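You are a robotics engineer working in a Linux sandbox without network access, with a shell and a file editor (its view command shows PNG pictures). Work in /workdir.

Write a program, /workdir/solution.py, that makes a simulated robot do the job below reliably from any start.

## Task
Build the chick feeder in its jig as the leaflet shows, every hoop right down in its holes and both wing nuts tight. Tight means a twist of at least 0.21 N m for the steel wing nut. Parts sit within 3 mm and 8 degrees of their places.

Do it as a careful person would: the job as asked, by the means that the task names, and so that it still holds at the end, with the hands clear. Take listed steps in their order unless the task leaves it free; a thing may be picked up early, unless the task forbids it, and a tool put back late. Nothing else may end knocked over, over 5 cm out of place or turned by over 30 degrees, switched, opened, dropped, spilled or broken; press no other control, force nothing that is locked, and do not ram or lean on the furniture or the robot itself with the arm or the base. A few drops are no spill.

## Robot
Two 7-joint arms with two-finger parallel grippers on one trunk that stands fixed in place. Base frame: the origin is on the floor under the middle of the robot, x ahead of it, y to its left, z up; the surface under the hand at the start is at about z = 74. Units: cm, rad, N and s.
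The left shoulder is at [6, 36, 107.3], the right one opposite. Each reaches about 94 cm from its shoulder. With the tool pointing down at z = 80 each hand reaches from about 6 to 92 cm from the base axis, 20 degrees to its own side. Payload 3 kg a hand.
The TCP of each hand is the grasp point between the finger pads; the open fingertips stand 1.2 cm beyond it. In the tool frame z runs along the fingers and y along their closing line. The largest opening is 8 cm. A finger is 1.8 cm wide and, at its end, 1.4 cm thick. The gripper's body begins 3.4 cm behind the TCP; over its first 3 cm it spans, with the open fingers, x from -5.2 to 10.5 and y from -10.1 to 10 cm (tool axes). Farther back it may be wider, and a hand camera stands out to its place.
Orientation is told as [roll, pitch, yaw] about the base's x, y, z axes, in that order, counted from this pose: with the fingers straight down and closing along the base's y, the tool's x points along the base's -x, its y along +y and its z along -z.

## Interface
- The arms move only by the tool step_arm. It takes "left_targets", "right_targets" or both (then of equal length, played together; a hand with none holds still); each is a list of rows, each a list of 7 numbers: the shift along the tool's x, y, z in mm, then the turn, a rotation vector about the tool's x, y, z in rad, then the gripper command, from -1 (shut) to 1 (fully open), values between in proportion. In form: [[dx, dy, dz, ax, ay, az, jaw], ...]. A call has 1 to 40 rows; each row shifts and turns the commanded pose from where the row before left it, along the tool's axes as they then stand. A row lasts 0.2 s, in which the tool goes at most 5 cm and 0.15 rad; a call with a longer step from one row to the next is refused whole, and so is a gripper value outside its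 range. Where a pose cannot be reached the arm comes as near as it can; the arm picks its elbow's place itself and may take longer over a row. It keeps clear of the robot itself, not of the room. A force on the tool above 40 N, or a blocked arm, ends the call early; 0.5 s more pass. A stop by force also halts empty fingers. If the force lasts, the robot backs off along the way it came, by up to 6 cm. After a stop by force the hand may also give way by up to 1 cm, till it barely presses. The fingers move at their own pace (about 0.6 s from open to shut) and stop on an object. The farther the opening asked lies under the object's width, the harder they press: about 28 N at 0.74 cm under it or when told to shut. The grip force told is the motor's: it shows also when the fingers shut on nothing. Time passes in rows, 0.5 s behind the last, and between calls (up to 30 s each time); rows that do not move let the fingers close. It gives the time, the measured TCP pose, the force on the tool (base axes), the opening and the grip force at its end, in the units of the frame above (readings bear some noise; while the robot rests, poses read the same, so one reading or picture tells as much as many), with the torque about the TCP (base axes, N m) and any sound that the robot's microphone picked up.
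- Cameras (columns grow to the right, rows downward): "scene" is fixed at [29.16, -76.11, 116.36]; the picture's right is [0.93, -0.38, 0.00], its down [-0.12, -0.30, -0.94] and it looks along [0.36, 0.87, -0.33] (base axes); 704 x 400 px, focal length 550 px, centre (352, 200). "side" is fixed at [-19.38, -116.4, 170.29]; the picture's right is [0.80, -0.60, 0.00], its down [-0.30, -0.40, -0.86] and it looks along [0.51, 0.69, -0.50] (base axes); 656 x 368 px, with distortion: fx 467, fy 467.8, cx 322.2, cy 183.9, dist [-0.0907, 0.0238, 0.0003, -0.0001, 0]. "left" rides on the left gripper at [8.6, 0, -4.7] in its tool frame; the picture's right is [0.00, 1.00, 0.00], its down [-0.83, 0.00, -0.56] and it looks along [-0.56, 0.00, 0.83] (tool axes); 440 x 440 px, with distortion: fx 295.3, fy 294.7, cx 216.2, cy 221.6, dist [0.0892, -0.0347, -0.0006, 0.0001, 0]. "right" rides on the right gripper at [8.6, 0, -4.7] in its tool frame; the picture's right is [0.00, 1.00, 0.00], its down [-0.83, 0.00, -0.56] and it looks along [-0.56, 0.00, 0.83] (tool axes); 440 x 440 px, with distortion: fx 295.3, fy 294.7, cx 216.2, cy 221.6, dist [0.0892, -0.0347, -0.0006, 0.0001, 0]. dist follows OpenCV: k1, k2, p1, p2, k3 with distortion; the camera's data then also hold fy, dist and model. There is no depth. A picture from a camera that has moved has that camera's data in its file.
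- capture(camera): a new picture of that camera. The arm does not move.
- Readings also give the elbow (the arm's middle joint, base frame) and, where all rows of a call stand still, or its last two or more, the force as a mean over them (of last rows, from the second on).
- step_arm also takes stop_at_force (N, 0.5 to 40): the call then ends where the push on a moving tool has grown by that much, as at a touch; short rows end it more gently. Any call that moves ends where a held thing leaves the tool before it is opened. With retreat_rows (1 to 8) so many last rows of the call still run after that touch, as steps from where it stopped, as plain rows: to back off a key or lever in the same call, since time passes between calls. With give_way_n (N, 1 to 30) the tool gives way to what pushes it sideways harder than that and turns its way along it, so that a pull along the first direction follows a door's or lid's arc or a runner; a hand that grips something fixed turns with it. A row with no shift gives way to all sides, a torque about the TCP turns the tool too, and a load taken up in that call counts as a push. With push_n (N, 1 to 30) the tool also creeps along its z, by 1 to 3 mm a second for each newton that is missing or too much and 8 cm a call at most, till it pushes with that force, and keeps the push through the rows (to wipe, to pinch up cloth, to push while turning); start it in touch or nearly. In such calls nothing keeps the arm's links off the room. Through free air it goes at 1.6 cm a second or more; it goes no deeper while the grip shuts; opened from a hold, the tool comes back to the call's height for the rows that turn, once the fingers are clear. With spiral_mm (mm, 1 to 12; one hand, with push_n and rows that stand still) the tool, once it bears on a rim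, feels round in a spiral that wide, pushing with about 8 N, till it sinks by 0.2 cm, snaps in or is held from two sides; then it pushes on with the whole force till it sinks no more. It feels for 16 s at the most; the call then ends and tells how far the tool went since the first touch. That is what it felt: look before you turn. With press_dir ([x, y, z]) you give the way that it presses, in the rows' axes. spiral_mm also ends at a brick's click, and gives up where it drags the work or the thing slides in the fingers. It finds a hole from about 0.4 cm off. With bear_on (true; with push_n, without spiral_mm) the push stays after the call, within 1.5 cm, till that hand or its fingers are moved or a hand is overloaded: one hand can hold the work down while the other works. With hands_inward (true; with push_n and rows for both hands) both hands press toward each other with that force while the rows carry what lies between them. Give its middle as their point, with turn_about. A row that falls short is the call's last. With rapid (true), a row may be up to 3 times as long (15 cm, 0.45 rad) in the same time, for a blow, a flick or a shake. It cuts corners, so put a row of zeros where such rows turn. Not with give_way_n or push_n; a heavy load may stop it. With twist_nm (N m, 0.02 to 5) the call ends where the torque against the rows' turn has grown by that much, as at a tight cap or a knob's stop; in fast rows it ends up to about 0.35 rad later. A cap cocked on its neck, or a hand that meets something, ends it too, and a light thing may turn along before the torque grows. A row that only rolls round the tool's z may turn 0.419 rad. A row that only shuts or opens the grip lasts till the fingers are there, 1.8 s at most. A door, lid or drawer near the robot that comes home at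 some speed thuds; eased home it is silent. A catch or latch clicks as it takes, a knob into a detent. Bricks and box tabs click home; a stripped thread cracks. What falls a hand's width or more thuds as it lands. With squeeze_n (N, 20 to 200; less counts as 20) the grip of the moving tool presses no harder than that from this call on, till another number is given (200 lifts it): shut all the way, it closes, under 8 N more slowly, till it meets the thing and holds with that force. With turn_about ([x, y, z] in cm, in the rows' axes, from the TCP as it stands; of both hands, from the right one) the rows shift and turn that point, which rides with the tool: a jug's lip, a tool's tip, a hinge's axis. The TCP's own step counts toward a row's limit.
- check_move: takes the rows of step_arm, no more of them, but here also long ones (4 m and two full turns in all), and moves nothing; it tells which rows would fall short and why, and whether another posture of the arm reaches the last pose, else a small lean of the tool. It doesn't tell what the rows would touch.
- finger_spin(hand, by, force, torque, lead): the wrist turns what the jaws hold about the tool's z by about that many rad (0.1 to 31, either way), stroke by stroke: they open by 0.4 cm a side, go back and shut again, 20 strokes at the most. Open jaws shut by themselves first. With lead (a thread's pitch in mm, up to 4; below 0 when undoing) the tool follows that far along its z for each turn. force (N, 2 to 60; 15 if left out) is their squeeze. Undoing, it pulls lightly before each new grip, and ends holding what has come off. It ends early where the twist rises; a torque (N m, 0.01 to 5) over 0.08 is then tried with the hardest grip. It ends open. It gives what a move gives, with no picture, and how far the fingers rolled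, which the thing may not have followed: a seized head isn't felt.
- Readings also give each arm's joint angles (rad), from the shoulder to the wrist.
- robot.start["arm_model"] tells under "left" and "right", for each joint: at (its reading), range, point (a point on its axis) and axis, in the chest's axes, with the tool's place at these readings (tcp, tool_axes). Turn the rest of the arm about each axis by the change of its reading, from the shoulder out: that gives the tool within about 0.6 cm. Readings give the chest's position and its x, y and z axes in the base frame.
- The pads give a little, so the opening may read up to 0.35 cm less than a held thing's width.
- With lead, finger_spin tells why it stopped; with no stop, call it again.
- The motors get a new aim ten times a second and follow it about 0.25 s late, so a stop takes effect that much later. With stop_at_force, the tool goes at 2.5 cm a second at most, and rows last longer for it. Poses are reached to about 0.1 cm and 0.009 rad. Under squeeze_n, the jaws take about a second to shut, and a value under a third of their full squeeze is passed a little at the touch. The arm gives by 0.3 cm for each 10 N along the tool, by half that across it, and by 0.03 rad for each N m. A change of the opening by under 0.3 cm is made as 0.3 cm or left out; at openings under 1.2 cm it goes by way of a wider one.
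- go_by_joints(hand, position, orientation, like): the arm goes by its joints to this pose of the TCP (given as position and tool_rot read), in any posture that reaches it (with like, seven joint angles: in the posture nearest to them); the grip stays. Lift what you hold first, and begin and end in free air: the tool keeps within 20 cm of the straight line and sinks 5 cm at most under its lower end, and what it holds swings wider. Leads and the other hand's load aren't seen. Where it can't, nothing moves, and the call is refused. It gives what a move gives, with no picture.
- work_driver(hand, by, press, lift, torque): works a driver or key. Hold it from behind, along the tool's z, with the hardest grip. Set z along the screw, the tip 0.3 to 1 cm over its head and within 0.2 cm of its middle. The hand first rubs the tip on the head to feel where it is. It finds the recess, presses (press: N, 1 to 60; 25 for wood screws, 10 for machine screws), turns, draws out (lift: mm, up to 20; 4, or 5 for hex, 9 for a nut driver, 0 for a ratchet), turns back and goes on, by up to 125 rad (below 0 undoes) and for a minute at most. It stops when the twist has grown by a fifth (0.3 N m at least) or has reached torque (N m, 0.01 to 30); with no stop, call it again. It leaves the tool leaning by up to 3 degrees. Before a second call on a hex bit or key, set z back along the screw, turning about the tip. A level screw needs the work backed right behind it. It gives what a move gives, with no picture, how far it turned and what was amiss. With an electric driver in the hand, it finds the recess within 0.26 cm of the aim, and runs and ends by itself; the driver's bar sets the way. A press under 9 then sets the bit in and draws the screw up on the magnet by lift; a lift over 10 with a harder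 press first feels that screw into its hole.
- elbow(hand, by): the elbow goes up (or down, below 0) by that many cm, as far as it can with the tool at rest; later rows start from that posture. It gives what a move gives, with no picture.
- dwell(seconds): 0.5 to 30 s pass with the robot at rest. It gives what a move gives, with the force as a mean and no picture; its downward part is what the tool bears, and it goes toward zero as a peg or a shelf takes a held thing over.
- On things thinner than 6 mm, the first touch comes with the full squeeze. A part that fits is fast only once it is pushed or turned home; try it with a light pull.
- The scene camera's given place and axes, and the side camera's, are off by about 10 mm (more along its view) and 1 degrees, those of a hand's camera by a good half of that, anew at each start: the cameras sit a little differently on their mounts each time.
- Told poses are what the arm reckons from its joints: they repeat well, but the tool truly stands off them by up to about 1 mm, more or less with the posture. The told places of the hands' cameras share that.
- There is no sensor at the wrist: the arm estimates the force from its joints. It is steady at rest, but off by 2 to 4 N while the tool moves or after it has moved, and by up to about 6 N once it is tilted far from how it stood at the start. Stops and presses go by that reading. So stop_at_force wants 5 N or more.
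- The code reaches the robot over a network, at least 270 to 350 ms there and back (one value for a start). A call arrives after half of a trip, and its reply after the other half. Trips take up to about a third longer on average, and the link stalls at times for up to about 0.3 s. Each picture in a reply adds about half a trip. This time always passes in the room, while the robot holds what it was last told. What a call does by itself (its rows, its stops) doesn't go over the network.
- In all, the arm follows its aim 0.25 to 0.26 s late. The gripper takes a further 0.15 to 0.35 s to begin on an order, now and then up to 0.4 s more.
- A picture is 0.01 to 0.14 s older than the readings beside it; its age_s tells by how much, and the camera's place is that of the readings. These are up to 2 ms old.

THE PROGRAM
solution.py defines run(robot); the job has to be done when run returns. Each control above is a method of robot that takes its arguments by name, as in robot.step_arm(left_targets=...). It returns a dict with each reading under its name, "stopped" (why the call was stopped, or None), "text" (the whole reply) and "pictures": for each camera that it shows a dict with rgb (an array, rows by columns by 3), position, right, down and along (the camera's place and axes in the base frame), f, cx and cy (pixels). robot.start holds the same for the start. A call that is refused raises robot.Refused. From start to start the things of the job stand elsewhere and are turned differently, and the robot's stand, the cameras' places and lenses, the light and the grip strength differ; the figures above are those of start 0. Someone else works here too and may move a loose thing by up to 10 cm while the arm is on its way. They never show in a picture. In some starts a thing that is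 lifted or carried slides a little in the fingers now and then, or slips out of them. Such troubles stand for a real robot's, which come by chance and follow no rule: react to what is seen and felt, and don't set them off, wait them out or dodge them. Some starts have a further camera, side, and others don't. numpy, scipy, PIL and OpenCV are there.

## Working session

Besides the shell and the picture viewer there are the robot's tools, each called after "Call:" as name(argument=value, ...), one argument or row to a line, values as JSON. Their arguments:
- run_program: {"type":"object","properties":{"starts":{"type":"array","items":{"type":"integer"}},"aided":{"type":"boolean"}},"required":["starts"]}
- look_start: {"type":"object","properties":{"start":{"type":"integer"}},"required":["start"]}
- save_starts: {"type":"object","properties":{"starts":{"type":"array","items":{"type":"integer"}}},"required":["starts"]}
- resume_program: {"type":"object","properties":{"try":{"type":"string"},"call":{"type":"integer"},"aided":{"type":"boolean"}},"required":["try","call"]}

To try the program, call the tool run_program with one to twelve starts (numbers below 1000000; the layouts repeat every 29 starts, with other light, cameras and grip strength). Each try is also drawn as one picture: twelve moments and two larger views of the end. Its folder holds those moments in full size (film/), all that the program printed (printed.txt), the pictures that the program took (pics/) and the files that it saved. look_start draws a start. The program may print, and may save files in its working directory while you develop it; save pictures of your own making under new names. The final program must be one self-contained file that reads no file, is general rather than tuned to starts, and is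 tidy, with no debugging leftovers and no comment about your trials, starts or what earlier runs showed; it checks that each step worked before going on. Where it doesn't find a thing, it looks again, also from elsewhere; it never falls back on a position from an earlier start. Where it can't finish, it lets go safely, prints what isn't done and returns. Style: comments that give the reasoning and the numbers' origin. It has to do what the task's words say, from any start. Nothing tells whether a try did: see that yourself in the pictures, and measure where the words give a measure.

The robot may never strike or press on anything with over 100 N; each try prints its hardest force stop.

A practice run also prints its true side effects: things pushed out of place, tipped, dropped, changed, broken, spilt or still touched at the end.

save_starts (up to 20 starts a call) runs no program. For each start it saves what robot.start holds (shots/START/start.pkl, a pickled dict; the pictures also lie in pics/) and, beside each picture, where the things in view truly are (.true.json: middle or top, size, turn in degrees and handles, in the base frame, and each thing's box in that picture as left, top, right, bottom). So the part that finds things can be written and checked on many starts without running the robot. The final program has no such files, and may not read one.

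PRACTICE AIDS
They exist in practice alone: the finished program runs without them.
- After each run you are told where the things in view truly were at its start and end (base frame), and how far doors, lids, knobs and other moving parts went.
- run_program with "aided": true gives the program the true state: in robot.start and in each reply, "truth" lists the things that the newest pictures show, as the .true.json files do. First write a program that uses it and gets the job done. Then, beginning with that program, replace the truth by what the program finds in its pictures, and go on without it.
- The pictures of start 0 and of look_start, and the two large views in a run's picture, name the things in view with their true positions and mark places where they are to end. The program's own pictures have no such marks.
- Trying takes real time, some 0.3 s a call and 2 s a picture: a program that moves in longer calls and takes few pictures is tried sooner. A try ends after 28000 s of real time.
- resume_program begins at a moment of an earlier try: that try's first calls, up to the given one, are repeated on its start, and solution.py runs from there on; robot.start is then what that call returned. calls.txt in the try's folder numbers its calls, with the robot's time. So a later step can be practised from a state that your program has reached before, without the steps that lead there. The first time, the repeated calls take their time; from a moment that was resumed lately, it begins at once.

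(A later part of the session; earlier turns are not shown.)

Call:
run_program(
  starts=[148,149,150,151,152,153,154,155,156,157,158,159],
  aided=true,
)

```text
start 148: the program ran to its end; ended at 562 s after 264 calls; force stops 0; side effects: none; picture: runs/039_start148/film.png
truly, at the start (base frame, cm): trough partition middle [64.1, 24.0, 77.2], turned -113.0 degrees; trough partition middle [62.5, 20.3, 77.2], turned -113.0 degrees; wire hoop middle [80.1, 24.3, 77.5], turned -100.0 degrees; wire hoop middle [79.5, 21.1, 77.5], turned -100.0 degrees; wire hoop middle [79.0, 17.9, 77.5], turned -100.0 degrees; wire hoop middle [78.4, 14.8, 77.5], turned -100.0 degrees; wire hoop middle [77.8, 11.6, 77.5], turned -100.0 degrees; wire hoop middle [77.3, 8.6, 77.5], turned -100.0 degrees; wire hoop middle [76.7, 5.3, 77.5], turned -100.0 degrees; wire hoop middle [76.1, 2.3, 77.5], turned -100.0 degrees; fork bracket middle [74.8, -9.2, 80.2], turned -75.0 degrees; fork bracket middle [46.8, -8.6, 80.2], turned -168.0 degrees; red spinner bar middle [64.7, -33.0, 74.8], turned -4.0 degrees; steel wing nut middle [71.8, -19.2, 74.7], turned 57.0 degrees; steel wing nut middle [81.8, -26.7, 74.7], turned -88.0 degrees; feeder trough middle [64.0, -7.0, 77.3], turned -90.0 degrees
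truly, at the end (base frame, cm): trough partition middle [44.2, 5.3, 74.1], turned -135.0 degrees; trough partition middle [64.0, -1.5, 78.1], turned -90.0 degrees; wire hoop middle [80.1, 24.3, 77.5], turned -100.0 degrees; wire hoop middle [79.5, 21.1, 77.5], turned -100.0 degrees; wire hoop middle [79.0, 17.9, 77.5], turned -100.0 degrees; wire hoop middle [78.4, 14.8, 77.5], turned -100.0 degrees; wire hoop middle [77.8, 11.6, 77.5], turned -100.0 degrees; wire hoop middle [77.3, 8.6, 77.5], turned -100.0 degrees; wire hoop middle [76.7, 5.3, 77.5], turned -100.0 degrees; wire hoop middle [76.1, 2.3, 77.5], turned -100.0 degrees; fork bracket middle [74.8, -9.2, 80.2], turned -75.0 degrees; fork bracket middle [46.8, -8.6, 80.2], turned -168.0 degrees; red spinner bar middle [64.7, -33.0, 74.8], turned -4.0 degrees; steel wing nut middle [40.4, 0.6, 75.0], turned 133.0 degrees; steel wing nut middle [40.4, -21.6, 75.0], turned -134.0 degrees; partition block middle [63.3, 22.2, 75.0], turned -113.0 degrees
the nut slipped out of the jaws: looking again
  at [ 44.7 -19.8  95.6] t 182.6
the nut slipped out of the jaws: looking again
  at [ 40.8 -21.8  85.4] t 288.4
the right arm is stuck: out of reach.  Not done: partition 2, hoop 1, hoop 2, hoop 3, hoop 4, hoop 5, hoop 6, hoop 7, hoop 8, bracket 1, bracket 2, left wing nut, right wing nut, spinner bar
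[1, 1, 1, 1, 1, 1, 1, 1] 561.1

start 149: the program ran to its end; ended at 380 s after 185 calls; force stops 0; side effects: none; picture: runs/039_start149/film.png
truly, at the start (base frame, cm): trough partition middle [47.5, 34.4, 77.2], turned -69.0 degrees; trough partition middle [49.0, 30.7, 77.2], turned -69.0 degrees; wire hoop middle [72.4, 32.7, 77.5], turned -93.0 degrees; wire hoop middle [72.3, 29.4, 77.5], turned -93.0 degrees; wire hoop middle [72.1, 26.2, 77.5], turned -93.0 degrees; wire hoop middle [71.9, 23.0, 77.5], turned -93.0 degrees; wire hoop middle [71.8, 19.8, 77.5], turned -93.0 degrees; wire hoop middle [71.6, 16.7, 77.5], turned -93.0 degrees; wire hoop middle [71.5, 13.4, 77.5], turned -93.0 degrees; wire hoop middle [71.3, 10.3, 77.5], turned -93.0 degrees; fork bracket middle [72.8, -12.3, 80.2], turned 64.0 degrees; fork bracket middle [50.5, -33.0, 80.2], turned 159.0 degrees; red spinner bar middle [78.6, -15.5, 74.8], turned -89.0 degrees; steel wing nut middle [71.0, 2.3, 74.7], turned 131.0 degrees; steel wing nut middle [70.5, -21.7, 74.7], turned 61.0 degrees; feeder trough middle [59.0, 3.0, 77.3], turned -90.0 degrees
truly, at the end (base frame, cm): trough partition middle [59.1, 8.6, 78.1], turned -90.0 degrees; trough partition middle [49.0, 30.7, 77.2], turned -68.0 degrees; wire hoop middle [72.4, 32.7, 77.5], turned -93.0 degrees; wire hoop middle [72.3, 29.4, 77.5], turned -93.0 degrees; wire hoop middle [72.1, 26.2, 77.5], turned -93.0 degrees; wire hoop middle [71.9, 23.0, 77.5], turned -93.0 degrees; wire hoop middle [71.8, 19.8, 77.5], turned -93.0 degrees; wire hoop middle [71.6, 16.7, 77.5], turned -93.0 degrees; wire hoop middle [71.5, 13.4, 77.5], turned -93.0 degrees; wire hoop middle [71.3, 10.3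, 77.5], turned -93.0 degrees; fork bracket middle [72.8, -12.3, 80.2], turned 64.0 degrees; fork bracket middle [50.5, -33.0, 80.2], turned 159.0 degrees; red spinner bar middle [78.6, -15.5, 74.8], turned -89.0 degrees; steel wing nut middle [39.0, -0.8, 75.0], turned -161.0 degrees; steel wing nut middle [40.0, -20.1, 75.0], turned 89.0 degrees; partition block middle [48.3, 32.6, 75.0], turned -68.0 degrees
the right arm is stuck: out of reach.  Not done: partition 1, partition 2, hoop 1, hoop 2, hoop 3, hoop 4, hoop 5, hoop 6, hoop 7, hoop 8, bracket 1, bracket 2, left wing nut, right wing nut, spinner bar
[1, 1, 1, 1, 1, 1, 1, 1] 379.6

start 150: the program ran to its end; ended at 294 s after 143 calls; force stops 0; side effects: none; picture: runs/039_start150/film.png
truly, at the start (base frame, cm): trough partition middle [56.9, 28.3, 77.2], turned -123.0 degrees; trough partition middle [54.7, 24.9, 77.2], turned -123.0 degrees; wire hoop middle [75.7, 20.4, 77.5], turned -95.0 degrees; wire hoop middle [75.4, 17.2, 77.5], turned -95.0 degrees; wire hoop middle [75.2, 14.0, 77.5], turned -95.0 degrees; wire hoop middle [74.9, 10.8, 77.5], turned -95.0 degrees; wire hoop middle [74.6, 7.6, 77.5], turned -95.0 degrees; wire hoop middle [74.4, 4.5, 77.5], turned -95.0 degrees; wire hoop middle [74.1, 1.2, 77.5], turned -95.0 degrees; wire hoop middle [73.9, -1.9, 77.5], turned -95.0 degrees; fork bracket middle [45.0, -21.7, 80.2], turned -158.0 degrees; fork bracket middle [52.6, -46.6, 80.2], turned -77.0 degrees; red spinner bar middle [78.2, -24.4, 74.8], turned -90.0 degrees; steel wing nut middle [71.5, -22.7, 74.7], turned -70.0 degrees; steel wing nut middle [72.8, -16.4, 74.7], turned -134.0 degrees; partition block middle [55.8, 26.6, 75.0],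 turned -123.0 degrees
truly, at the end (base frame, cm): trough partition middle [56.9, 28.3, 77.2], turned -123.0 degrees; trough partition middle [40.1, 16.5, 74.1], turned -90.0 degrees; wire hoop middle [75.7, 20.4, 77.5], turned -95.0 degrees; wire hoop middle [75.4, 17.2, 77.5], turned -95.0 degrees; wire hoop middle [75.2, 14.0, 77.5], turned -95.0 degrees; wire hoop middle [74.9, 10.8, 77.5], turned -95.0 degrees; wire hoop middle [74.6, 7.6, 77.5], turned -95.0 degrees; wire hoop middle [74.4, 4.5, 77.5], turned -95.0 degrees; wire hoop middle [74.1, 1.2, 77.5], turned -95.0 degrees; wire hoop middle [73.9, -1.9, 77.5], turned -95.0 degrees; fork bracket middle [45.0, -21.7, 80.2], turned -158.0 degrees; fork bracket middle [52.6, -46.6, 80.2], turned -77.0 degrees; red spinner bar middle [78.2, -24.4, 74.8], turned -90.0 degrees; steel wing nut middle [44.6, 0.7, 75.0], turned 44.0 degrees; steel wing nut middle [40.0, -6.1, 75.0], turned -20.0 degrees; partition block middle [55.9, 26.6, 75.0], turned -123.0 degrees
the nut is not where it was: looking again
  at [ 73.4 -17.1  75.1] t 119.3
the right arm is stuck: out of reach.  Not done: partition 1, partition 2, hoop 1, hoop 2, hoop 3, hoop 4, hoop 5, hoop 6, hoop 7, hoop 8, bracket 1, bracket 2, left wing nut, right wing nut, spinner bar
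[1, 1, 1, 1, 1, 1, 1, 1] 293.7

start 151: the program ran to its end; ended at 264 s after 129 calls; force stops 0; side effects: none; picture: runs/039_start151/film.png
truly, at the start (base frame, cm): trough partition middle [54.1, 24.3, 77.2], turned -82.0 degrees; trough partition middle [54.7, 20.4, 77.2], turned -82.0 degrees; wire hoop middle [70.7, 19.4, 77.5], turned -78.0 degrees; wire hoop middle [71.4, 16.2, 77.5], turned -78.0 degrees; wire hoop middle [72.0, 13.0, 77.5], turned -78.0 degrees; wire hoop middle [72.7, 9.9, 77.5], turned -78.0 degrees; wire hoop middle [73.3, 6.8, 77.5], turned -78.0 degrees; wire hoop middle [74.0, 3.7, 77.5], turned -78.0 degrees; wire hoop middle [74.6, 0.5, 77.5], turned -78.0 degrees; wire hoop middle [75.3, -2.5, 77.5], turned -78.0 degrees; fork bracket middle [69.7, -38.3, 80.2], turned 76.0 degrees; fork bracket middle [50.1, -39.2, 80.2], turned 22.0 degrees; red spinner bar middle [80.0, -29.4, 74.8], turned -91.0 degrees; steel wing nut middle [69.7, -14.9, 75.0], turned -74.0 degrees; steel wing nut middle [72.7, -23.8, 74.7], turned -96.0 degrees; feeder trough middle [59.0, -12.0, 77.3], turned -90.0 degrees
truly, at the end (base frame, cm): trough partition middle [40.0, 9.7, 74.1], turned -90.0 degrees; trough partition middle [54.7, 20.3, 77.2], turned -82.0 degrees; wire hoop middle [70.7, 19.4, 77.5], turned -78.0 degrees; wire hoop middle [71.4, 16.2, 77.5], turned -78.0 degrees; wire hoop middle [72.0, 13.0, 77.5], turned -78.0 degrees; wire hoop middle [72.7, 9.9, 77.5], turned -78.0 degrees; wire hoop middle [73.3, 6.8, 77.5], turned -78.0 degrees; wire hoop middle [74.0, 3.7, 77.5], turned -78.0 degrees; wire hoop middle [74.6, 0.5, 77.5], turned -78.0 degrees; wire hoop middle [75.3, -2.5,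 77.5], turned -78.0 degrees; fork bracket middle [69.7, -38.3, 80.2], turned 76.0 degrees; fork bracket middle [50.1, -39.2, 80.2], turned 22.0 degrees; red spinner bar middle [80.0, -29.4, 74.8], turned -91.0 degrees; steel wing nut middle [40.0, -7.0, 75.0], turned 90.0 degrees; steel wing nut middle [40.0, -20.1, 75.0], turned 1.0 degrees; partition block middle [54.4, 22.3, 75.0], turned -82.0 degrees
the right arm is stuck: out of reach.  Not done: partition 1, partition 2, hoop 1, hoop 2, hoop 3, hoop 4, hoop 5, hoop 6, hoop 7, hoop 8, bracket 1, bracket 2, left wing nut, right wing nut, spinner bar
[1, 1, 1, 1, 1, 1, 1, 1] 262.9

start 152: the program ran to its end; ended at 383 s after 185 calls; force stops 0; side effects: none; picture: runs/039_start152/film.png
truly, at the start (base frame, cm): trough partition middle [52.9, 21.9, 77.2], turned -91.0 degrees; trough partition middle [52.9, 17.9, 77.2], turned -91.0 degrees; wire hoop middle [72.3, 22.4, 77.5], turned -94.0 degrees; wire hoop middle [72.1, 19.1, 77.5], turned -94.0 degrees; wire hoop middle [71.8, 15.9, 77.5], turned -94.0 degrees; wire hoop middle [71.6, 12.7, 77.5], turned -94.0 degrees; wire hoop middle [71.4, 9.5, 77.5], turned -94.0 degrees; wire hoop middle [71.2, 6.4, 77.5], turned -94.0 degrees; wire hoop middle [70.9, 3.1, 77.5], turned -94.0 degrees; wire hoop middle [70.7, 0.0, 77.5], turned -94.0 degrees; fork bracket middle [58.1, -41.4, 80.2], turned -95.0 degrees; fork bracket middle [48.4, -24.9, 80.2], turned 162.0 degrees; red spinner bar middle [70.0, -33.2, 74.8], turned 0.0 degrees; steel wing nut middle [71.1, -11.9, 74.7], turned 103.0 degrees; steel wing nut middle [78.6, -9.0, 74.7], turned 148.0 degrees; partition block middle [52.9, 19.9, 75.0], turned -91.0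 degrees
truly, at the end (base frame, cm): trough partition middle [59.0, -1.4, 78.1], turned -90.0 degrees; trough partition middle [59.0, -12.6, 78.1], turned -90.0 degrees; wire hoop middle [72.3, 22.4, 77.5], turned -94.0 degrees; wire hoop middle [72.1, 19.1, 77.5], turned -94.0 degrees; wire hoop middle [71.8, 15.9, 77.5], turned -94.0 degrees; wire hoop middle [71.6, 12.7, 77.5], turned -94.0 degrees; wire hoop middle [71.4, 9.5, 77.5], turned -94.0 degrees; wire hoop middle [71.2, 6.4, 77.5], turned -94.0 degrees; wire hoop middle [70.9, 3.1, 77.5], turned -94.0 degrees; wire hoop middle [70.7, 0.0, 77.5], turned -94.0 degrees; fork bracket middle [58.1, -41.4, 80.2], turned -95.0 degrees; fork bracket middle [48.4, -24.9, 80.2], turned 162.0 degrees; red spinner bar middle [70.0, -33.2, 74.8], turned 0.0 degrees; steel wing nut middle [44.5, 0.4, 75.0], turned 47.0 degrees; steel wing nut middle [39.8, -6.0, 75.0], turned 28.0 degrees; partition block middle [52.9, 19.8, 75.0], turned -91.0 degrees
the right arm is stuck: out of reach.  Not done: partition 2, hoop 1, hoop 2, hoop 3, hoop 4, hoop 5, hoop 6, hoop 7, hoop 8, bracket 1, bracket 2, left wing nut, right wing nut, spinner bar
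[1, 1, 1, 1, 1, 1, 1, 1] 381.8

start 153: the program ran to its end; ended at 344 s after 160 calls; force stops 0; side effects: none; picture: runs/039_start153/film.png
truly, at the start (base frame, cm): trough partition middle [53.3, 16.1, 77.2], turned -128.0 degrees; trough partition middle [50.8, 12.9, 77.2], turned -128.0 degrees; wire hoop middle [78.7, 29.3, 77.5], turned -91.0 degrees; wire hoop middle [78.6, 26.0, 77.5], turned -91.0 degrees; wire hoop middle [78.6, 22.8, 77.5], turned -91.0 degrees; wire hoop middle [78.5, 19.6, 77.5], turned -91.0 degrees; wire hoop middle [78.5, 16.4, 77.5], turned -91.0 degrees; wire hoop middle [78.4, 13.3, 77.5], turned -91.0 degrees; wire hoop middle [78.3, 10.0, 77.5], turned -91.0 degrees; wire hoop middle [78.3, 6.9, 77.5], turned -91.0 degrees; fork bracket middle [76.8, -16.3, 80.2], turned 107.0 degrees; fork bracket middle [50.8, -11.7, 80.2], turned -136.0 degrees; red spinner bar middle [80.1, -36.7, 74.8], turned -174.0 degrees; steel wing nut middle [72.8, 0.0, 74.7], turned -117.0 degrees; steel wing nut middle [78.1, -27.4, 74.7], turned 47.0 degrees; partition block middle [52.1, 14.5, 75.0], turned -128.0 degrees
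truly, at the end (base frame, cm): trough partition middle [53.3, 16.1, 77.2], turned -128.0 degrees; trough partition middle [64.1, 3.6, 78.1], turned -90.0 degrees; wire hoop middle [78.7, 29.3, 77.5], turned -91.0 degrees; wire hoop middle [78.6, 26.0, 77.5], turned -91.0 degrees; wire hoop middle [78.6, 22.8, 77.5], turned -91.0 degrees; wire hoop middle [78.5, 19.6, 77.5], turned -91.0 degrees; wire hoop middle [78.5, 16.4, 77.5], turned -91.0 degrees; wire hoop middle [78.4, 13.3, 77.5], turned -91.0 degrees; wire hoop middle [78.3, 10.0, 77.5], turned -91.0 degrees; wire hoop middle [78.3, 6.9, 77.5], turned -91.0 degrees; fork bracket middle [76.8, -16.3, 80.2], turned 107.0 degrees; fork bracket middle [50.8, -11.7, 80.2], turned -136.0 degrees; red spinner bar middle [80.1, -36.7, 74.8], turned -174.0 degrees; steel wing nut middle [39.4, -0.7, 75.0], turned 115.0 degrees; steel wing nut middle [50.7, -28.5, 75.0], turned -134.0 degrees; partition block middle [52.1, 14.5, 75.0], turned -128.0 degrees
the right arm is stuck: out of reach.  Not done: partition 1, partition 2, hoop 1, hoop 2, hoop 3, hoop 4, hoop 5, hoop 6, hoop 7, hoop 8, bracket 1, bracket 2, left wing nut, right wing nut, spinner bar
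[1, 1, 1, 1, 1, 1, 1, 1] 343.8

start 154: the program ran to its end; ended at 408 s after 194 calls; force stops 0; side effects: none; picture: runs/039_start154/film.png
truly, at the start (base frame, cm): trough partition middle [57.0, 26.2, 77.2], turned -83.0 degrees; trough partition middle [57.5, 22.3, 77.2], turned -83.0 degrees; wire hoop middle [76.6, 20.3, 77.5], turned -101.0 degrees; wire hoop middle [75.9, 17.0, 77.5], turned -101.0 degrees; wire hoop middle [75.4, 13.9, 77.5], turned -101.0 degrees; wire hoop middle [74.8, 10.7, 77.5], turned -101.0 degrees; wire hoop middle [74.2, 7.6, 77.5], turned -101.0 degrees; wire hoop middle [73.6, 4.6, 77.5], turned -101.0 degrees; wire hoop middle [73.0, 1.3, 77.5], turned -101.0 degrees; wire hoop middle [72.5, -1.7, 77.5], turned -101.0 degrees; fork bracket middle [53.2, -39.5, 80.2], turned -31.0 degrees; fork bracket middle [71.7, -36.8, 80.2], turned -152.0 degrees; red spinner bar middle [44.7, -1.4, 74.8], turned 74.0 degrees; steel wing nut middle [72.0, -15.7, 74.7], turned 60.0 degrees; steel wing nut middle [72.5, -26.9, 74.7], turned -145.0 degrees; feeder trough middle [59.0, -7.0, 77.3], turned -90.0 degrees
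truly, at the end (base frame, cm): trough partition middle [59.1, -1.4, 78.1], turned -90.0 degrees; trough partition middle [57.5, 22.3, 77.2], turned -83.0 degrees; wire hoop middle [76.6, 20.3, 77.5], turned -101.0 degrees; wire hoop middle [75.9, 17.0, 77.5], turned -101.0 degrees; wire hoop middle [75.4, 13.9, 77.5], turned -101.0 degrees; wire hoop middle [74.8, 10.7, 77.5], turned -101.0 degrees; wire hoop middle [74.2, 7.6, 77.5], turned -101.0 degrees; wire hoop middle [73.6, 4.6, 77.5], turned -101.0 degrees; wire hoop middle [73.0, 1.3, 77.5], turned -101.0 degrees; wire hoop middle [72.5, -1.7, 77.5], turned -101.0 degrees; fork bracket middle [53.2, -39.5, 80.2], turned -31.0 degrees; fork bracket middle [71.7, -36.8, 80.2], turned -152.0 degrees; red spinner bar middle [44.7, -1.4, 74.8], turned 74.0 degrees; steel wing nut middle [40.0, 7.0, 75.0], turned -45.0 degrees; steel wing nut middle [40.0, -27.3, 75.0], turned 0.0 degrees; partition block middle [57.3, 24.3, 75.0], turned -83.0 degrees
the nut is not where it was: looking again
  at [ 71.2 -15.2  74.8] t 114.9
the right arm is stuck: out of reach.  Not done: partition 1, partition 2, hoop 1, hoop 2, hoop 3, hoop 4, hoop 5, hoop 6, hoop 7, hoop 8, bracket 1, bracket 2, left wing nut, right wing nut, spinner bar
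[1, 1, 1, 1, 1, 1, 1, 1] 406.9

start 155: the program ran to its end; ended at 1923 s after 998 calls; force stops 0; side effects: none; picture: runs/039_start155/film.png
truly, at the start (base frame, cm): trough partition middle [61.5, 39.0, 77.2], turned -110.0 degrees; trough partition middle [60.1, 35.2, 77.2], turned -110.0 degrees; wire hoop middle [73.3, 24.4, 77.5], turned -84.0 degrees; wire hoop middle [73.7, 21.1, 77.5], turned -84.0 degrees; wire hoop middle [74.0, 17.9, 77.5], turned -84.0 degrees; wire hoop middle [74.3, 14.8, 77.5], turned -84.0 degrees; wire hoop middle [74.7, 11.6, 77.5], turned -84.0 degrees; wire hoop middle [75.0, 8.5, 77.5], turned -84.0 degrees; wire hoop middle [75.3, 5.2, 77.5], turned -84.0 degrees; wire hoop middle [75.7, 2.1, 77.5], turned -84.0 degrees; fork bracket middle [61.7, -26.4, 80.2], turned 116.0 degrees; fork bracket middle [73.2, -21.8, 80.2], turned -22.0 degrees; red spinner bar middle [40.4, -7.3, 74.8], turned 88.0 degrees; steel wing nut middle [77.8, -5.5, 74.7], turned 26.0 degrees; steel wing nut middle [75.8, -13.7, 74.7], turned -70.0 degrees; partition block middle [60.8, 37.1, 75.0], turned -110.0 degrees
truly, at the end (base frame, cm): trough partition middle [59.1, -2.5, 78.1], turned -90.0 degrees; trough partition middle [59.1, 8.7, 78.1], turned -90.0 degrees; wire hoop middle [59.0, 12.8, 80.9], turned -90.0 degrees; wire hoop middle [59.0, 9.9, 80.9], turned -90.0 degrees; wire hoop middle [59.1, 7.1, 80.9], turned -90.0 degrees; wire hoop middle [59.1, 4.4, 80.9], turned -90.0 degrees; wire hoop middle [59.1, 1.6, 80.9], turned -90.0 degrees; wire hoop middle [59.1, -1.3, 80.9], turned -90.0 degrees; wire hoop middle [59.2, -4.0, 80.9], turned -90.0 degrees; wire hoop middle [59.2, -6.8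, 80.9], turned -90.0 degrees; fork bracket middle [59.0, 18.3, 81.7], turned 91.0 degrees; fork bracket middle [59.0, -12.2, 81.7], turned -89.0 degrees; red spinner bar middle [59.0, 3.1, 86.5], turned 90.0 degrees; steel wing nut middle [59.1, 19.7, 76.7], turned -52.0 degrees; steel wing nut middle [59.1, -13.5, 76.7], turned 129.0 degrees; partition block middle [60.9, 37.1, 75.0], turned -112.0 degrees
the chick feeder is built
[1, 2, 1, 1, 1, 1, 0, 1] 1922.2

start 156: the program ran to its end; ended at 223 s after 103 calls; force stops 0; side effects: none; picture: runs/039_start156/film.png
truly, at the start (base frame, cm): trough partition middle [54.2, 24.6, 77.2], turned -93.0 degrees; trough partition middle [53.9, 20.6, 77.2], turned -93.0 degrees; wire hoop middle [72.7, 15.3, 77.5], turned -83.0 degrees; wire hoop middle [73.1, 12.0, 77.5], turned -83.0 degrees; wire hoop middle [73.5, 8.9, 77.5], turned -83.0 degrees; wire hoop middle [73.9, 5.7, 77.5], turned -83.0 degrees; wire hoop middle [74.2, 2.5, 77.5], turned -83.0 degrees; wire hoop middle [74.6, -0.6, 77.5], turned -83.0 degrees; wire hoop middle [75.0, -3.8, 77.5], turned -83.0 degrees; wire hoop middle [75.4, -6.9, 77.5], turned -83.0 degrees; fork bracket middle [63.2, -38.9, 80.2], turned -80.0 degrees; fork bracket middle [51.4, -45.2, 80.2], turned -151.0 degrees; red spinner bar middle [79.4, -30.7, 74.8], turned -86.0 degrees; steel wing nut middle [72.1, -14.5, 74.7], turned 76.0 degrees; steel wing nut middle [71.0, -36.5, 74.7], turned 93.0 degrees; partition block middle [54.1, 22.6, 75.0], turned -93.0 degrees
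truly, at the end (base frame, cm): trough partition middle [54.2, 24.6, 77.2], turned -93.0 degrees; trough partition middle [53.9, 20.6, 77.2], turned -93.0 degrees; wire hoop middle [72.7, 15.3, 77.5], turned -83.0 degrees; wire hoop middle [73.1, 12.0, 77.5], turned -83.0 degrees; wire hoop middle [73.5, 8.9, 77.5], turned -83.0 degrees; wire hoop middle [73.9, 5.7, 77.5], turned -83.0 degrees; wire hoop middle [74.2, 2.5, 77.5], turned -83.0 degrees; wire hoop middle [74.6, -0.6, 77.5], turned -83.0 degrees; wire hoop middle [75.0, -3.8, 77.5], turned -83.0 degrees; wire hoop middle [75.4, -6.9, 77.5], turned -83.0 degrees; fork bracket middle [63.2, -38.9, 80.2], turned -80.0 degrees; fork bracket middle [51.4, -45.2, 80.2], turned -151.0 degrees; red spinner bar middle [79.4, -30.7, 74.8], turned -86.0 degrees; steel wing nut middle [32.2, -24.2, 75.0], turned -77.0 degrees; steel wing nut middle [71.0, -36.5, 74.7], turned 93.0 degrees; partition block middle [54.1, 22.6, 75.0], turned -93.0 degrees
the nut slipped out of the jaws: looking again
  at [ 41.5 -14.9  84.2] t 143.6
the nut is not where it seemed to be: looking again
  at [ 32.3 -24.5  74. ] t 156.9
the nut is not where it seemed to be: looking again
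  at [ 18.7 -15.3  74. ] t 178.2
the left arm is stuck: out of reach.  Not done: standing the wing nuts up, partition 1, partition 2, hoop 1, hoop 2, hoop 3, hoop 4, hoop 5, hoop 6, hoop 7, hoop 8, bracket 1, bracket 2, left wing nut, right wing nut, spinner bar
[1, 1, 1, 1, 1, 1, 1, 1] 222.6

start 157: the program ran to its end; ended at 248 s after 130 calls; force stops 0; side effects: none; picture: runs/039_start157/film.png
truly, at the start (base frame, cm): trough partition middle [57.1, 25.6, 77.2], turned -126.0 degrees; trough partition middle [54.7, 22.4, 77.2], turned -126.0 degrees; wire hoop middle [72.1, 21.0, 77.5], turned -79.0 degrees; wire hoop middle [72.7, 17.8, 77.5], turned -79.0 degrees; wire hoop middle [73.3, 14.6, 77.5], turned -79.0 degrees; wire hoop middle [73.8, 11.5, 77.5], turned -79.0 degrees; wire hoop middle [74.4, 8.3, 77.5], turned -79.0 degrees; wire hoop middle [75.0, 5.3, 77.5], turned -79.0 degrees; wire hoop middle [75.6, 2.0, 77.5], turned -79.0 degrees; wire hoop middle [76.2, -1.0, 77.5], turned -79.0 degrees; fork bracket middle [48.7, -18.2, 80.2], turned 134.0 degrees; fork bracket middle [54.5, -35.4, 80.2], turned -39.0 degrees; red spinner bar middle [79.3, -19.3, 74.8], turned -99.0 degrees; steel wing nut middle [68.2, -19.3, 74.7], turned -102.0 degrees; steel wing nut middle [72.8, -17.5, 74.7], turned -98.0 degrees; feeder trough middle [59.0, -7.0, 77.3], turned -90.0 degrees
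truly, at the end (base frame, cm): trough partition middle [57.1, 25.6, 77.2], turned -126.0 degrees; trough partition middle [40.0, 16.5, 74.1], turned -90.0 degrees; wire hoop middle [72.1, 21.0, 77.5], turned -79.0 degrees; wire hoop middle [72.7, 17.8, 77.5], turned -79.0 degrees; wire hoop middle [73.3, 14.6, 77.5], turned -79.0 degrees; wire hoop middle [73.8, 11.5, 77.5], turned -79.0 degrees; wire hoop middle [74.4, 8.3, 77.5], turned -79.0 degrees; wire hoop middle [75.0, 5.3, 77.5], turned -79.0 degrees; wire hoop middle [75.6, 2.0, 77.5], turned -79.0 degrees; wire hoop middle [76.2, -1.0, 77.5], turned -79.0 degrees; fork bracket middle [48.7, -18.2, 80.2], turned 134.0 degrees; fork bracket middle [54.5, -35.4, 80.2], turned -39.0 degrees; red spinner bar middle [79.3, -19.3, 74.8], turned -99.0 degrees; steel wing nut middle [44.5, 0.5, 75.0], turned 46.0 degrees; steel wing nut middle [40.1, -6.2, 75.0], turned -1.0 degrees; partition block middle [55.9, 24.0, 75.0], turned -126.0 degrees
the right arm keeps its posture: it found no way there; nothing moved
the right arm is stuck: out of reach.  Not done: partition 1, partition 2, hoop 1, hoop 2, hoop 3, hoop 4, hoop 5, hoop 6, hoop 7, hoop 8, bracket 1, bracket 2, left wing nut, right wing nut, spinner bar
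[1, 1, 1, 1, 1, 1, 1, 1] 247.6

start 158: the program ran to its end; ended at 407 s after 196 calls; force stops 0; side effects: none; picture: runs/039_start158/film.png
truly, at the start (base frame, cm): trough partition middle [48.2, 19.5, 77.2], turned -111.0 degrees; trough partition middle [46.8, 15.8, 77.2], turned -111.0 degrees; wire hoop middle [77.1, 28.4, 77.5], turned -93.0 degrees; wire hoop middle [76.9, 25.1, 77.5], turned -93.0 degrees; wire hoop middle [76.8, 21.9, 77.5], turned -93.0 degrees; wire hoop middle [76.6, 18.7, 77.5], turned -93.0 degrees; wire hoop middle [76.5, 15.5, 77.5], turned -93.0 degrees; wire hoop middle [76.3, 12.4, 77.5], turned -93.0 degrees; wire hoop middle [76.2, 9.1, 77.5], turned -93.0 degrees; wire hoop middle [76.0, 6.0, 77.5], turned -93.0 degrees; fork bracket middle [69.3, -19.7, 80.2], turned 42.0 degrees; fork bracket middle [46.5, -19.9, 80.2], turned 66.0 degrees; red spinner bar middle [77.2, -21.1, 74.8], turned -91.0 degrees; steel wing nut middle [69.8, -11.5, 74.7], turned -112.0 degrees; steel wing nut middle [61.8, -25.8, 74.7], turned 178.0 degrees; feeder trough middle [59.0, -2.0, 77.3], turned -90.0 degrees
truly, at the end (base frame, cm): trough partition middle [51.9, 32.3, 74.1], turned 90.0 degrees; trough partition middle [46.8, 15.8, 77.2], turned -111.0 degrees; wire hoop middle [77.1, 28.4, 77.5], turned -93.0 degrees; wire hoop middle [76.9, 25.1, 77.5], turned -93.0 degrees; wire hoop middle [76.8, 21.9, 77.5], turned -93.0 degrees; wire hoop middle [76.6, 18.7, 77.5], turned -93.0 degrees; wire hoop middle [76.5, 15.5, 77.5], turned -93.0 degrees; wire hoop middle [76.3, 12.4, 77.5], turned -93.0 degrees; wire hoop middle [76.2, 9.1, 77.5], turned -93.0 degrees; wire hoop middle [76.0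, 6.0, 77.5], turned -93.0 degrees; fork bracket middle [69.3, -19.7, 80.2], turned 42.0 degrees; fork bracket middle [46.5, -19.9, 80.2], turned 66.0 degrees; red spinner bar middle [77.2, -21.1, 74.8], turned -91.0 degrees; steel wing nut middle [39.3, -0.6, 75.0], turned 155.0 degrees; steel wing nut middle [59.1, -34.9, 75.0], turned 75.0 degrees; partition block middle [47.5, 17.7, 75.0], turned -111.0 degrees
the nut slipped out of the jaws: looking again
  at [ 58.2 -33.8  84.8] t 302.0
the right arm is stuck: out of reach.  Not done: partition 1, partition 2, hoop 1, hoop 2, hoop 3, hoop 4, hoop 5, hoop 6, hoop 7, hoop 8, bracket 1, bracket 2, left wing nut, right wing nut, spinner bar
[1, 1, 1, 1, 1, 1, 1, 1] 406.7

start 159: the program ran to its end; ended at 340 s after 160 calls; force stops 0; side effects: none; picture: runs/039_start159/film.png
truly, at the start (base frame, cm): trough partition middle [69.4, 38.9, 77.2], turned -118.0 degrees; trough partition middle [67.6, 35.3, 77.2], turned -118.0 degrees; wire hoop middle [80.2, 29.6, 77.5], turned -88.0 degrees; wire hoop middle [80.3, 26.3, 77.5], turned -88.0 degrees; wire hoop middle [80.4, 23.1, 77.5], turned -88.0 degrees; wire hoop middle [80.5, 19.9, 77.5], turned -88.0 degrees; wire hoop middle [80.7, 16.7, 77.5], turned -88.0 degrees; wire hoop middle [80.8, 13.6, 77.5], turned -88.0 degrees; wire hoop middle [80.9, 10.3, 77.5], turned -88.0 degrees; wire hoop middle [81.0, 7.2, 77.5], turned -88.0 degrees; fork bracket middle [40.9, -8.0, 80.2], turned 174.0 degrees; fork bracket middle [70.3, -28.9, 80.2], turned -71.0 degrees; red spinner bar middle [76.8, -20.4, 74.8], turned 94.0 degrees; steel wing nut middle [83.1, -1.2, 74.7], turned 174.0 degrees; steel wing nut middle [71.7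, -13.9, 74.7], turned 97.0 degrees; feeder trough middle [64.0, 3.0, 77.3], turned -90.0 degrees
truly, at the end (base frame, cm): trough partition middle [69.4, 38.8, 77.2], turned -118.0 degrees; trough partition middle [47.9, 5.0, 74.1], turned 135.0 degrees; wire hoop middle [80.2, 29.6, 77.5], turned -88.0 degrees; wire hoop middle [80.3, 26.3, 77.5], turned -88.0 degrees; wire hoop middle [80.4, 23.1, 77.5], turned -88.0 degrees; wire hoop middle [80.5, 19.9, 77.5], turned -88.0 degrees; wire hoop middle [80.7, 16.7, 77.5], turned -88.0 degrees; wire hoop middle [80.8, 13.6, 77.5], turned -88.0 degrees; wire hoop middle [80.9, 10.3, 77.5], turned -88.0 degrees; wire hoop middle [81.0, 7.2, 77.5], turned -88.0 degrees; fork bracket middle [40.9, -8.0, 80.2], turned 174.0 degrees; fork bracket middle [70.3, -28.9, 80.2], turned -71.0 degrees; red spinner bar middle [76.8, -20.4, 74.8], turned 94.0 degrees; steel wing nut middle [40.7, 14.6, 75.0], turned -64.0 degrees; steel wing nut middle [50.5, -28.5, 75.0], turned -136.0 degrees; partition block middle [68.5, 37.1, 75.0], turned -118.0 degrees
  at [67.5 35.2 74. ] t 271.5
the right arm is stuck: out of reach.  Not done: partition 1, partition 2, hoop 1, hoop 2, hoop 3, hoop 4, hoop 5, hoop 6, hoop 7, hoop 8, bracket 1, bracket 2, left wing nut, right wing nut, spinner bar
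[1, 1, 1, 1, 1, 1, 1, 1] 339.5
```

```bash
cd /workdir; cat src/30_hand.py src/50_bench.py; tail -12 runs/039_start151/notes.txt | cut -c1-170; tail -22 runs/039_start151/trace.txt | cut -c1-170
```

```text
# ------------------------------------------------------------------ the arms

class Hand:
    """One arm.  Rows continue from the commanded pose, so that is tracked as `aim`."""

    def __init__(self, robot, side):
        self.robot, self.side = robot, side
        self.sign = 1 if side == "left" else -1
        self.mount = np.zeros(6)         # the camera's true place in its told frame
        self.trough = None               # as this arm reckons; the arms differ by up to 1 mm
        self.hues = None                 # of steel and of the bench, in this camera's colour cast
        self.read(robot.start)
        self.aim, self.jaw = self.pose, 8.0
        self.held, self.hold = None, None   # a thing, and its pose in the tool frame

    def read(self, reply):
        self.reply = reply
        rotation = Rotation.from_euler("xyz", reply[self.side + "_tool_rot"]).as_matrix()
        self.pose = Pose(reply[self.side + "_position"], rotation @ TOOL_DOWN)
        self.joints = np.array(reply[self.side + "_joint angles"])
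        self.force = np.array(reply[self.side + "_ft_force"])
        self.moment = np.array(reply[self.side + "_moment"])
        self.opening = reply[self.side + "_opening"]

    def rows(self, path, start):
        rows = []
        for pose in path:
            step = start.inv() @ pose
            rows.append([*map(float, step.p * 10), *map(float, Rotation.from_matrix(step.R).as_rotvec()),
                         float(np.clip(self.jaw / 4 - 1, -1, 1))])
            start = pose
        return rows

    def follow(self, path, **options):
        """Plays a list of poses, one a row.  Returns why it was stopped, or None."""
        for first in range(0, len(path), 40):
            part, start = path[first:first + 40], self.aim
            self.read(self.robot.step_arm(**{self.side + "_targets": self.rows(part, start)}, **options))
            self.aim = part[-1]
            if self.held and self.jaw == 0 and (self.opening < 0.04 or "left the tool" in (self.reply["stopped"] or "")):
                thing, self.held, self.aim = self.held, None, self.pose
                thing.pose = self.pose @ self.hold
                raise Mishap(thing, "slipped out of the jaws")
            if self.reply["stopped"]:
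                self.aim = self.pose
                return self.reply["stopped"]
            if norm(self.pose.p - self.aim.p) > 1.0:
                self.aim = self.pose
                return "out of reach"
            if not options and norm(start.p - self.aim.p) > 0.15:
                # The commanded pose creeps, and each move scatters by 0.3 mm: so trust each reading in part.
                off = self.aim.inv() @ self.pose
                self.aim = self.aim.nudged(0.4 * np.r_[off.p, Rotation.from_matrix(off.R).as_rotvec()])
        return None

    def line(self, goal, step=4.0, start=None, twist=8.0):
        """Poses along the straight way to a goal; a row may go 5 cm and 8.6 degrees."""
        start = start or self.aim
        spin = Rotation.from_matrix(start.R.T @ goal.R).as_rotvec()
        n = max(1, int(np.ceil(max(norm(goal.p - start.p) / step, np.degrees(norm(spin)) / twist) - 1e-6)))
        return [Pose(start.p + (goal.p - start.p) * i / n, start.R @ Rotation.from_rotvec(spin * i / n).as_matrix())
                for i in range(1, n + 1)]

    def move(self, goal, step=4.0, **options):
        return self.follow(self.line(goal, step), **options)

    def swing(self, goal, start=None):
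        """Like line(), but turning about the vertical the way that the wrist's range allows."""
        start = start or self.aim
        (yaw0, lean0), (yaw1, lean1) = self.split(start), self.split(goal)
        tilt = Rotation.from_matrix(lean0.T @ lean1).as_rotvec()
        n = max(1, int(np.ceil(max(norm(goal.p - start.p) / 4, (abs(yaw1 - yaw0) + np.degrees(norm(tilt))) / 8))))
        return [Pose(start.p + (goal.p - start.p) * t,
                     turn(Z, yaw0 + (yaw1 - yaw0) * t) @ lean0 @ Rotation.from_rotvec(tilt * t).as_matrix())
                for t in np.arange(1, n + 1) / n]

    def split(self, pose):
        """A tool's yaw, unwrapped about the middle of the wrist's range, and the lean that is left."""
        yaw = bearing(pose.R[:, 1]) - 90
        middle = self.middle_yaw(pose.p)
        return middle + wrap(yaw - middle), turn(Z, -yaw) @ pose.R

    def middle_yaw(self, p):
        # The last joint's range is centred 45 degrees off the arm's own bearing.
        return bearing(p - SHOULDER[self.side]) - 45 * self.sign

    def slack(self, pose):
        """How far the arm stays short of its full stretch or fold, and the wrist of its stops (a cm for 5 degrees)."""
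        # From the arm's model: the wrist lies 21 cm behind the TCP and 8.8 cm off the tool's axis, 21.3 to
        # 71.9 cm from the shoulder; the upper arm spans 32.7 cm, the forearm 39.3 cm with its axis 12 degrees
        # lower; and the hand can point 33 degrees above that axis.
        shoulder = SHOULDER[self.side]
        inward = pose.inv()(shoulder) * [1, 1, 0]
        wrist = pose(8.8 * inward / norm(inward) - 21 * Z) - shoulder
        span, out = norm(wrist), heading(bearing(pose.p - shoulder))
        bend = np.arccos(np.clip((span ** 2 + 39.3 ** 2 - 32.7 ** 2) / (2 * 39.3 * span), -1, 1))
        raised = np.degrees(np.arctan2(pose.R[:, 2] @ out, -pose.R[2, 2]) - np.arctan2(wrist @ out, -wrist[2]) + bend) + 12
        beside = norm(pose(-14 * Z)[:2] - PARKING * [1, -self.sign]) - 29   # the other hand, when that is parked
        return min(71.9 - span, span - 21.3, (33 - raised) / 5, (160 - abs(self.split(pose)[0] - self.middle_yaw(pose.p))) / 5, beside)

    def within_reach(self, pose):
        """A pose for looking, drawn toward the middle of the arm's range if need be: at full stretch the elbow may lock."""
        way = at_height([50, 20 * self.sign], pose.p[2]) - pose.p
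        return next((near for near in (pose.shifted(share * way) for share in np.linspace(0, 1, 31)) if self.slack(near) > 1.3), pose)

    @property
    def twisted(self):
        """With the wrist near the shoulder's axis, the first and third joints wind up against each other."""
        return abs(self.joints[2]) > 1.0

    @property
    def wound_up(self):
        """So near those joints' stops, at 2.86 rad, that the arm no longer follows its rows."""
        return np.abs(self.joints[[0, 2]]).max() > 2.7

    def untwist(self):
        """Back to the posture with the elbow straight up, if it is not near that; for free air only."""
        if abs(self.joints[2]) < 0.4:
            return
        like = [float(np.radians(bearing(self.pose.p - SHOULDER[self.side]))), -0.3, 0.0, 2.5, 0.0, 1.0, 0.0]
        try:
            self.read(self.robot.go_by_joints(hand=self.side, position=self.reply[self.side + "_position"],
                                              orientation=self.reply[self.side + "_tool_rot"], like=like))
        except self.robot.Refused as refusal:
            print(f"the {self.side} arm keeps its posture: {refusal}")
        self.aim = self.pose

    def press(self, goal, force, step=0.1):
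        """Goes slowly to a goal and stops at a touch.  At 0.5 cm/s the arm's lag adds some 6 N."""
        return self.follow(self.line(goal, step), stop_at_force=force)

    def grip(self, opening):
        self.jaw = opening
        return self.follow([self.aim])

    def settle(self, goal, back=Z):
        """Arrives within about 0.5 mm.  The arm ignores steps under 1 mm, so it comes in by 2.5 mm steps."""
        for _ in range(3):
            stopped = self.follow(self.line(goal.shifted(0.5 * back), 1.0) + [goal.shifted(0.25 * back), goal])
            if stopped or (norm(self.pose.p - goal.p) < 0.08 and angle_between(self.pose.R, goal.R) < 0.4):
                break
        return stopped

    def solids(self):
        return [(self.pose, low, high) for low, high, _ in zip(*hand_boxes(self.opening))]

    def look(self, at=None):
        """A picture from this hand's camera.  at: the other hand, if that is in it."""
        picture = self.robot.capture(camera=self.side)["pictures"][self.side]
        return View(picture, self.mount, self.opening, self.hues, (at or self).solids())


def viewpoint(target, distance, yaw=0.0, pitch=0.0):
    """The tool pose from which the hand camera looks at a target."""
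    R = down(yaw, pitch)
    return Pose(target - R @ (CAMERA_ALONG * distance + CAMERA_AT), R)



# ------------------------------------------- the bench, and moving about over it

class Thing:
    def __init__(self, name, part, pose):
        self.name, self.part, self.pose = name, part, pose
        self.holder = None               # the rack or block that it stands in
        self.seat = None                 # its pose on the trough, once it is built in

    @property
    def middle(self):
        return self.pose(self.part.cloud.mean(0))

    @property
    def top(self):
        return self.pose(self.part.cloud)[:, 2].max()


class Bench:
    """What stands where, and the two hands that work among it."""

    def __init__(self, robot):
        self.robot = robot
        self.left, self.right = self.hands = Hand(robot, "left"), Hand(robot, "right")
        self.things, self.height = [], BENCH

    def add(self, name, part, pose):
        self.things.append(Thing(name, part, pose))
        return self.things[-1]

    def other(self, hand):
        return self.left if hand is self.right else self.right

    def standing(self, without=()):
        return [t for t in self.things if t.pose is not None and t not in without
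                and all(t is not hand.held for hand in self.hands)]

    def cloud(self, without=()):
        return np.vstack([np.zeros((0, 3))] + [t.pose(t.part.cloud) for t in self.standing(without)])

    def blockers(self, without=()):
        """Boxes that hide what lies behind them."""
        return [box for t in self.standing(without) for box in t.part.solids(t.pose)]

    def room(self, poses, opening, cloud, load=None):
        """The least room, beyond what it needs, around the hand and its load (part, hold) at some poses."""
        low, high, needed = hand_boxes(opening)
        corners, least = box_corners(low, high), 3.0
        for pose in poses:
            points = pose.inv()(cloud)
            near = (np.abs(points - [2, 0, -13]) < [14, 14, 18]).all(1)
            # The fingers work close to things on purpose, so a millimetre counts for more there;
            # and the bench's height is known so well that it only has to be cleared.
            least = min(least, ((box_gaps(points[near], low, high) - needed) * np.where(needed < 0.2, 4, 1)).min(),
                        1 + (pose(corners)[..., 2].min(1) - self.height - needed).min() * 8)
            if load:
                part, hold = load
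                bounds = part.cloud.min(0)[None], part.cloud.max(0)[None]
                # A load may slide down by 2 cm in the jaws, so it wants three times the room.
                least = min(least, (box_gaps((pose @ hold).inv()(cloud), *bounds)[0] - 0.3) / 3)
        return least

    def travel(self, hand, goal, polite=True, within=0.0):
        """Takes a hand to a goal, or within some cm.

        If the arm gets stuck, it rises, sends the other one off, takes its usual posture and tries again.
        """
        if polite:
            self.make_way(hand, goal)
            if hand.twisted and not hand.held:
                self.park(hand)
        stopped = hand.follow(self.route(hand, goal))
        if stopped and norm(hand.pose.p - goal.p) >= within:
            note(f"STUCK {hand.side} {stopped[:30]} at {hand.pose.p} for {goal.p} {hand.joints} {hand.reply['text'][-300:]}")
            hand.move(Pose(at_height(hand.aim.p, max(hand.aim.p[2], self.height + 28)), hand.aim.R))
            if polite and not self.other(hand).held:
                self.park(self.other(hand))
            hand.untwist()
            stopped = hand.follow(self.route(hand, goal))
        if stopped and norm(hand.pose.p - goal.p) >= within:
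            raise Trouble(f"the {hand.side} arm is stuck: {stopped}")

    def route(self, hand, goal):
        """Poses on a free way to a goal: up, across and down, no higher than it has to."""
        cloud, load = np.vstack([self.cloud(), self.other(hand).pose(HAND_CLOUD)]), hand.held and (hand.held.part, hand.hold)
        opening = max(hand.jaw, hand.opening)
        # Where the ends themselves are cramped, the way up and down need not be roomier than they are.
        wanted = min(1.0, self.room([hand.aim, goal], opening, cloud, load) - 0.05)
        best = (-np.inf, None)
        for back, rise in itertools.product((0, 6, 14), (0, 3, 7, 12, 18)):
            level = max(hand.aim.p[2], goal.p[2]) + rise
            ends = [Pose(at_height(end.p, level) - back * X * (end.p[0] > 62), end.R) for end in (hand.aim, goal)]
            if back == rise == 0 and self.room(hand.swing(goal), opening, cloud, load) > 2:
                ends = [hand.aim, goal]
            legs = hand.line(ends[0]), hand.swing(ends[1], ends[0]), hand.line(goal, start=ends[1])
            path = sum(legs, [])
            halves = [hand.line(b, 2.0, a) for a, b in zip([hand.aim] + path, path)]
            merit = min(self.room(sum(halves, []), opening, cloud, load) - wanted, 0,
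                        min(map(hand.slack, path)) - min(1.0, hand.slack(goal), hand.slack(hand.aim)) + 0.3)
            if norm(ends[1].p - ends[0].p) > 8:      # a long way across is taken fast, and less exactly
                merit -= 0.1 * want(self.room(legs[1], opening, cloud, load), 1)
            if merit > best[0]:
                best = (merit, legs)
            if merit >= 0:
                break
        if best[0] < -0.5 - max(wanted, 0):
            raise Trouble(f"there is no free way for the {hand.side} hand")
        # The arm lags a quarter of a second: a row's rest at each corner keeps it from cutting across.
        path, start = [], hand.aim
        for leg in best[1]:
            if norm(leg[-1].p - start.p) + angle_between(leg[-1].R, start.R) > 1e-3:
                path += path[-1:] + leg
            start = leg[-1]
        return path or [goal]

    def parking(self, hand):
        return Pose([*PARKING * [1, hand.sign], self.height + 30], down())

    def park(self, hand):
        if norm(hand.aim.p - self.parking(hand).p) > 1:
            self.travel(hand, self.parking(hand), polite=False)
        hand.untwist()

    def make_way(self, hand, goal):
        """Sends the other hand off if it is near this one's way."""
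        other = self.other(hand)
        way = np.linspace(hand.aim.p, goal.p, 12)
        beyond = (way[:, 1].max() - other.aim.p[1]) if hand is self.right else (other.aim.p[1] - way[:, 1].min())
        if not other.held and (beyond > -8 or norm((way - other.aim.p)[:, :2]).min() < 24):
            self.park(other)

 178 #36 ground -0.06 [-1.7 -2.  -0.4]
 180 #36 grip 3.0
 206 #38 study [1.0, 0.83, 0.48, 0.45, 0.39, 0.38, 0.48, 0.48, 0.56, 0.47]
 206 #38   right [ 40.  -20.1  74.9] [0. 0. 1.]
 206 #38 plan partition ('left', np.float64(0.6), array([54.1, 24.2, 79.6]))
 213 #40 refit partition 0.97 74 moved [-0.12  0.09 -0.03] 0.2
 220 #41 refit partition 0.97 61 moved [ 0.08  0.03 -0.03] 0.1
 222 #41 grip 0.16
 236 #41 STUCK right out of reach at [ 46.26 -13.72 110.41] for [ 46.379 -13.73   92.46 ] [-0.236 -0.644  0.721  2.594  0.703  0.693 -0.518] ht hand out of reach, approac
right joints allow a turn about the tool's z of: [0.0, -2.443]
chest position: [-0.01, -0.02, 107.29]
chest axes: [[1.0, 0.0, 0.0], [0.0, 1.0, 0.0], [0.0, 0.0, 1.0]]
 206.0 r [ 39.96 -19.99  82.33] [ 0.2  5.  90.2] o7.99 F[-1.5 -1.8  0.1] M[ 0.08 -0.11 -0.01] travel<close_looks<study_nut<stand_up
 211.0 l [54.98 18.35 86.09] [0.1 0.  7.7] o1.81 F[-2.7  0.2 -0.6] M[ 0.09 -0.39 -0.07] travel<take<pick<build_in
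 212.8 l [54.08 24.19 83.08] [-0.1  0.   8. ] o1.81 F[-1.5 -0.8 -1.8] M[ 0.2  -0.26 -0.04] travel<take<pick<build_in
 215.3 l [53.99 24.22 83.09] [-0.1  0.1  8.2] o1.81 F[-2.  -0.2  0.5] M[ 0.07 -0.32 -0.01] move<take<pick<build_in
 218.2 l [53.99 24.19 78.6 ] [-0.1  0.1  8.2] o1.81 F[-1.9  0.2 -1.7] M[ 0.05 -0.26  0.01] move<take<pick<build_in
 219.6 l [53.94 24.2  77.86] [-0.1  0.1  8.2] o1.81 F[-1.7 -0.5  0.9] M[ 0.15 -0.22  0.15] settle<take<pick<build_in
 221.7 l [53.95 24.19 77.87] [-0.1  0.1  8.2] o0.16 F[-1.6 -0.7  0.9] M[ 0.15 -0.22  0.14] grip<take<pick<build_in
 223.5 l [53.99 24.19 79.8 ] [-0.1  0.1  8.2] o0.16 F[-1.8  0.7 -1.8] M[-0.02 -0.18 -0.08] move<pick<build_in<<lambda>
 226.8 r [ 39.96 -41.98 104.03] [ 0.1 -0.1 -0.3] o7.99 F[ 0.7  0.1 -0.6] M[-0.03  0.21  0.03] travel<park<make_way<travel
 230.6 l [58.87 -6.5  84.97] [ 0.  -0.1 -0.1] o0.16 F[-2.2  1.3 -0.1] M[ 0.   -0.28  0.03] travel<insert<build_in<<lambda>
 235.7 r [ 46.26 -13.72 110.41] [ -0.1 -26.   29.9] o7.99 F[ 0.1  0.2 -1.3] M[-0.07  0.13  0.12] travel<watch_from<insert<build_in
 236.8 r [ 46.26 -13.72 110.44] [ -0.1 -25.9  29.9] o7.99 F[ 0.2  0.3 -1.3] M[-0.1   0.12  0.1 ] move<travel<watch_from<insert
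 238.4 r [ 46.26 -13.72 110.38] [ -0.1 -25.9  30. ] o7.99 F[ 0.9 -0.4 -1.3] M[-0.11  0.13  0.2 ] travel<watch_from<insert<build_in
 242.2 r [ 46.36 -13.73 110.42] [ -0.1 -26.   30. ] o7.99 F[-0.4 -0.1 -0.5] M[-0.16  0.08  0.06] travel<watch_from<insert<build_in
 246.8 r [ 39.89 -41.95 104.08] [ 0.2 -0.2 -0.2] o7.99 F[-1.5 -0.7  0.3] M[-0.12 -0.01  0.01] travel<park<make_way<travel
 250.2 l [39.84  7.   79.83] [ 0.  -0.1 -0.1] o0.16 F[-2.   2.9 -0.4] M[-0.11 -0.29  0.02] travel<set_down<put_aside<stand_clear
 251.2 l [39.88  7.03 78.37] [ 0.1 -0.1 -0.1] o0.16 F[-3.1  0.9 -1.4] M[ 0.06 -0.27  0.07] move<set_down<put_aside<stand_clear
 254.3 l [39.88  6.99 77.41] [ 0.  -0.1 -0.1] o0.16 F[-1.9  0.6 -2.2] M[ 0.08 -0.12  0.11] press<set_down<put_aside<stand_clear
 255.7 l [39.87  7.   77.4 ] [ 0.  -0.1 -0.1] o0.70 F[-1.9  0.5 -2. ] M[ 0.08 -0.12  0.11] grip<let_go<set_down<put_aside
 257.2 l [39.87  7.   77.4 ] [ 0.  -0.1 -0.1] o2.11 F[-1.7  0.6 -2.1] M[ 0.06 -0.12  0.13] grip<let_go<set_down<put_aside
 259.6 l [39.8   7.1  82.12] [ 0.  -0.1 -0.1] o2.11 F[-2.8  2.2 -1.1] M[-0.17 -0.29 -0.02] move<let_go<set_down<put_aside
 262.9 l [ 40.04  41.98 104.04] [-0.1 -0.1 -0.1] o2.11 F[-2.3  0.7 -0.4] M[-0.04 -0.29 -0.13] travel<park<stand_clear<run
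```

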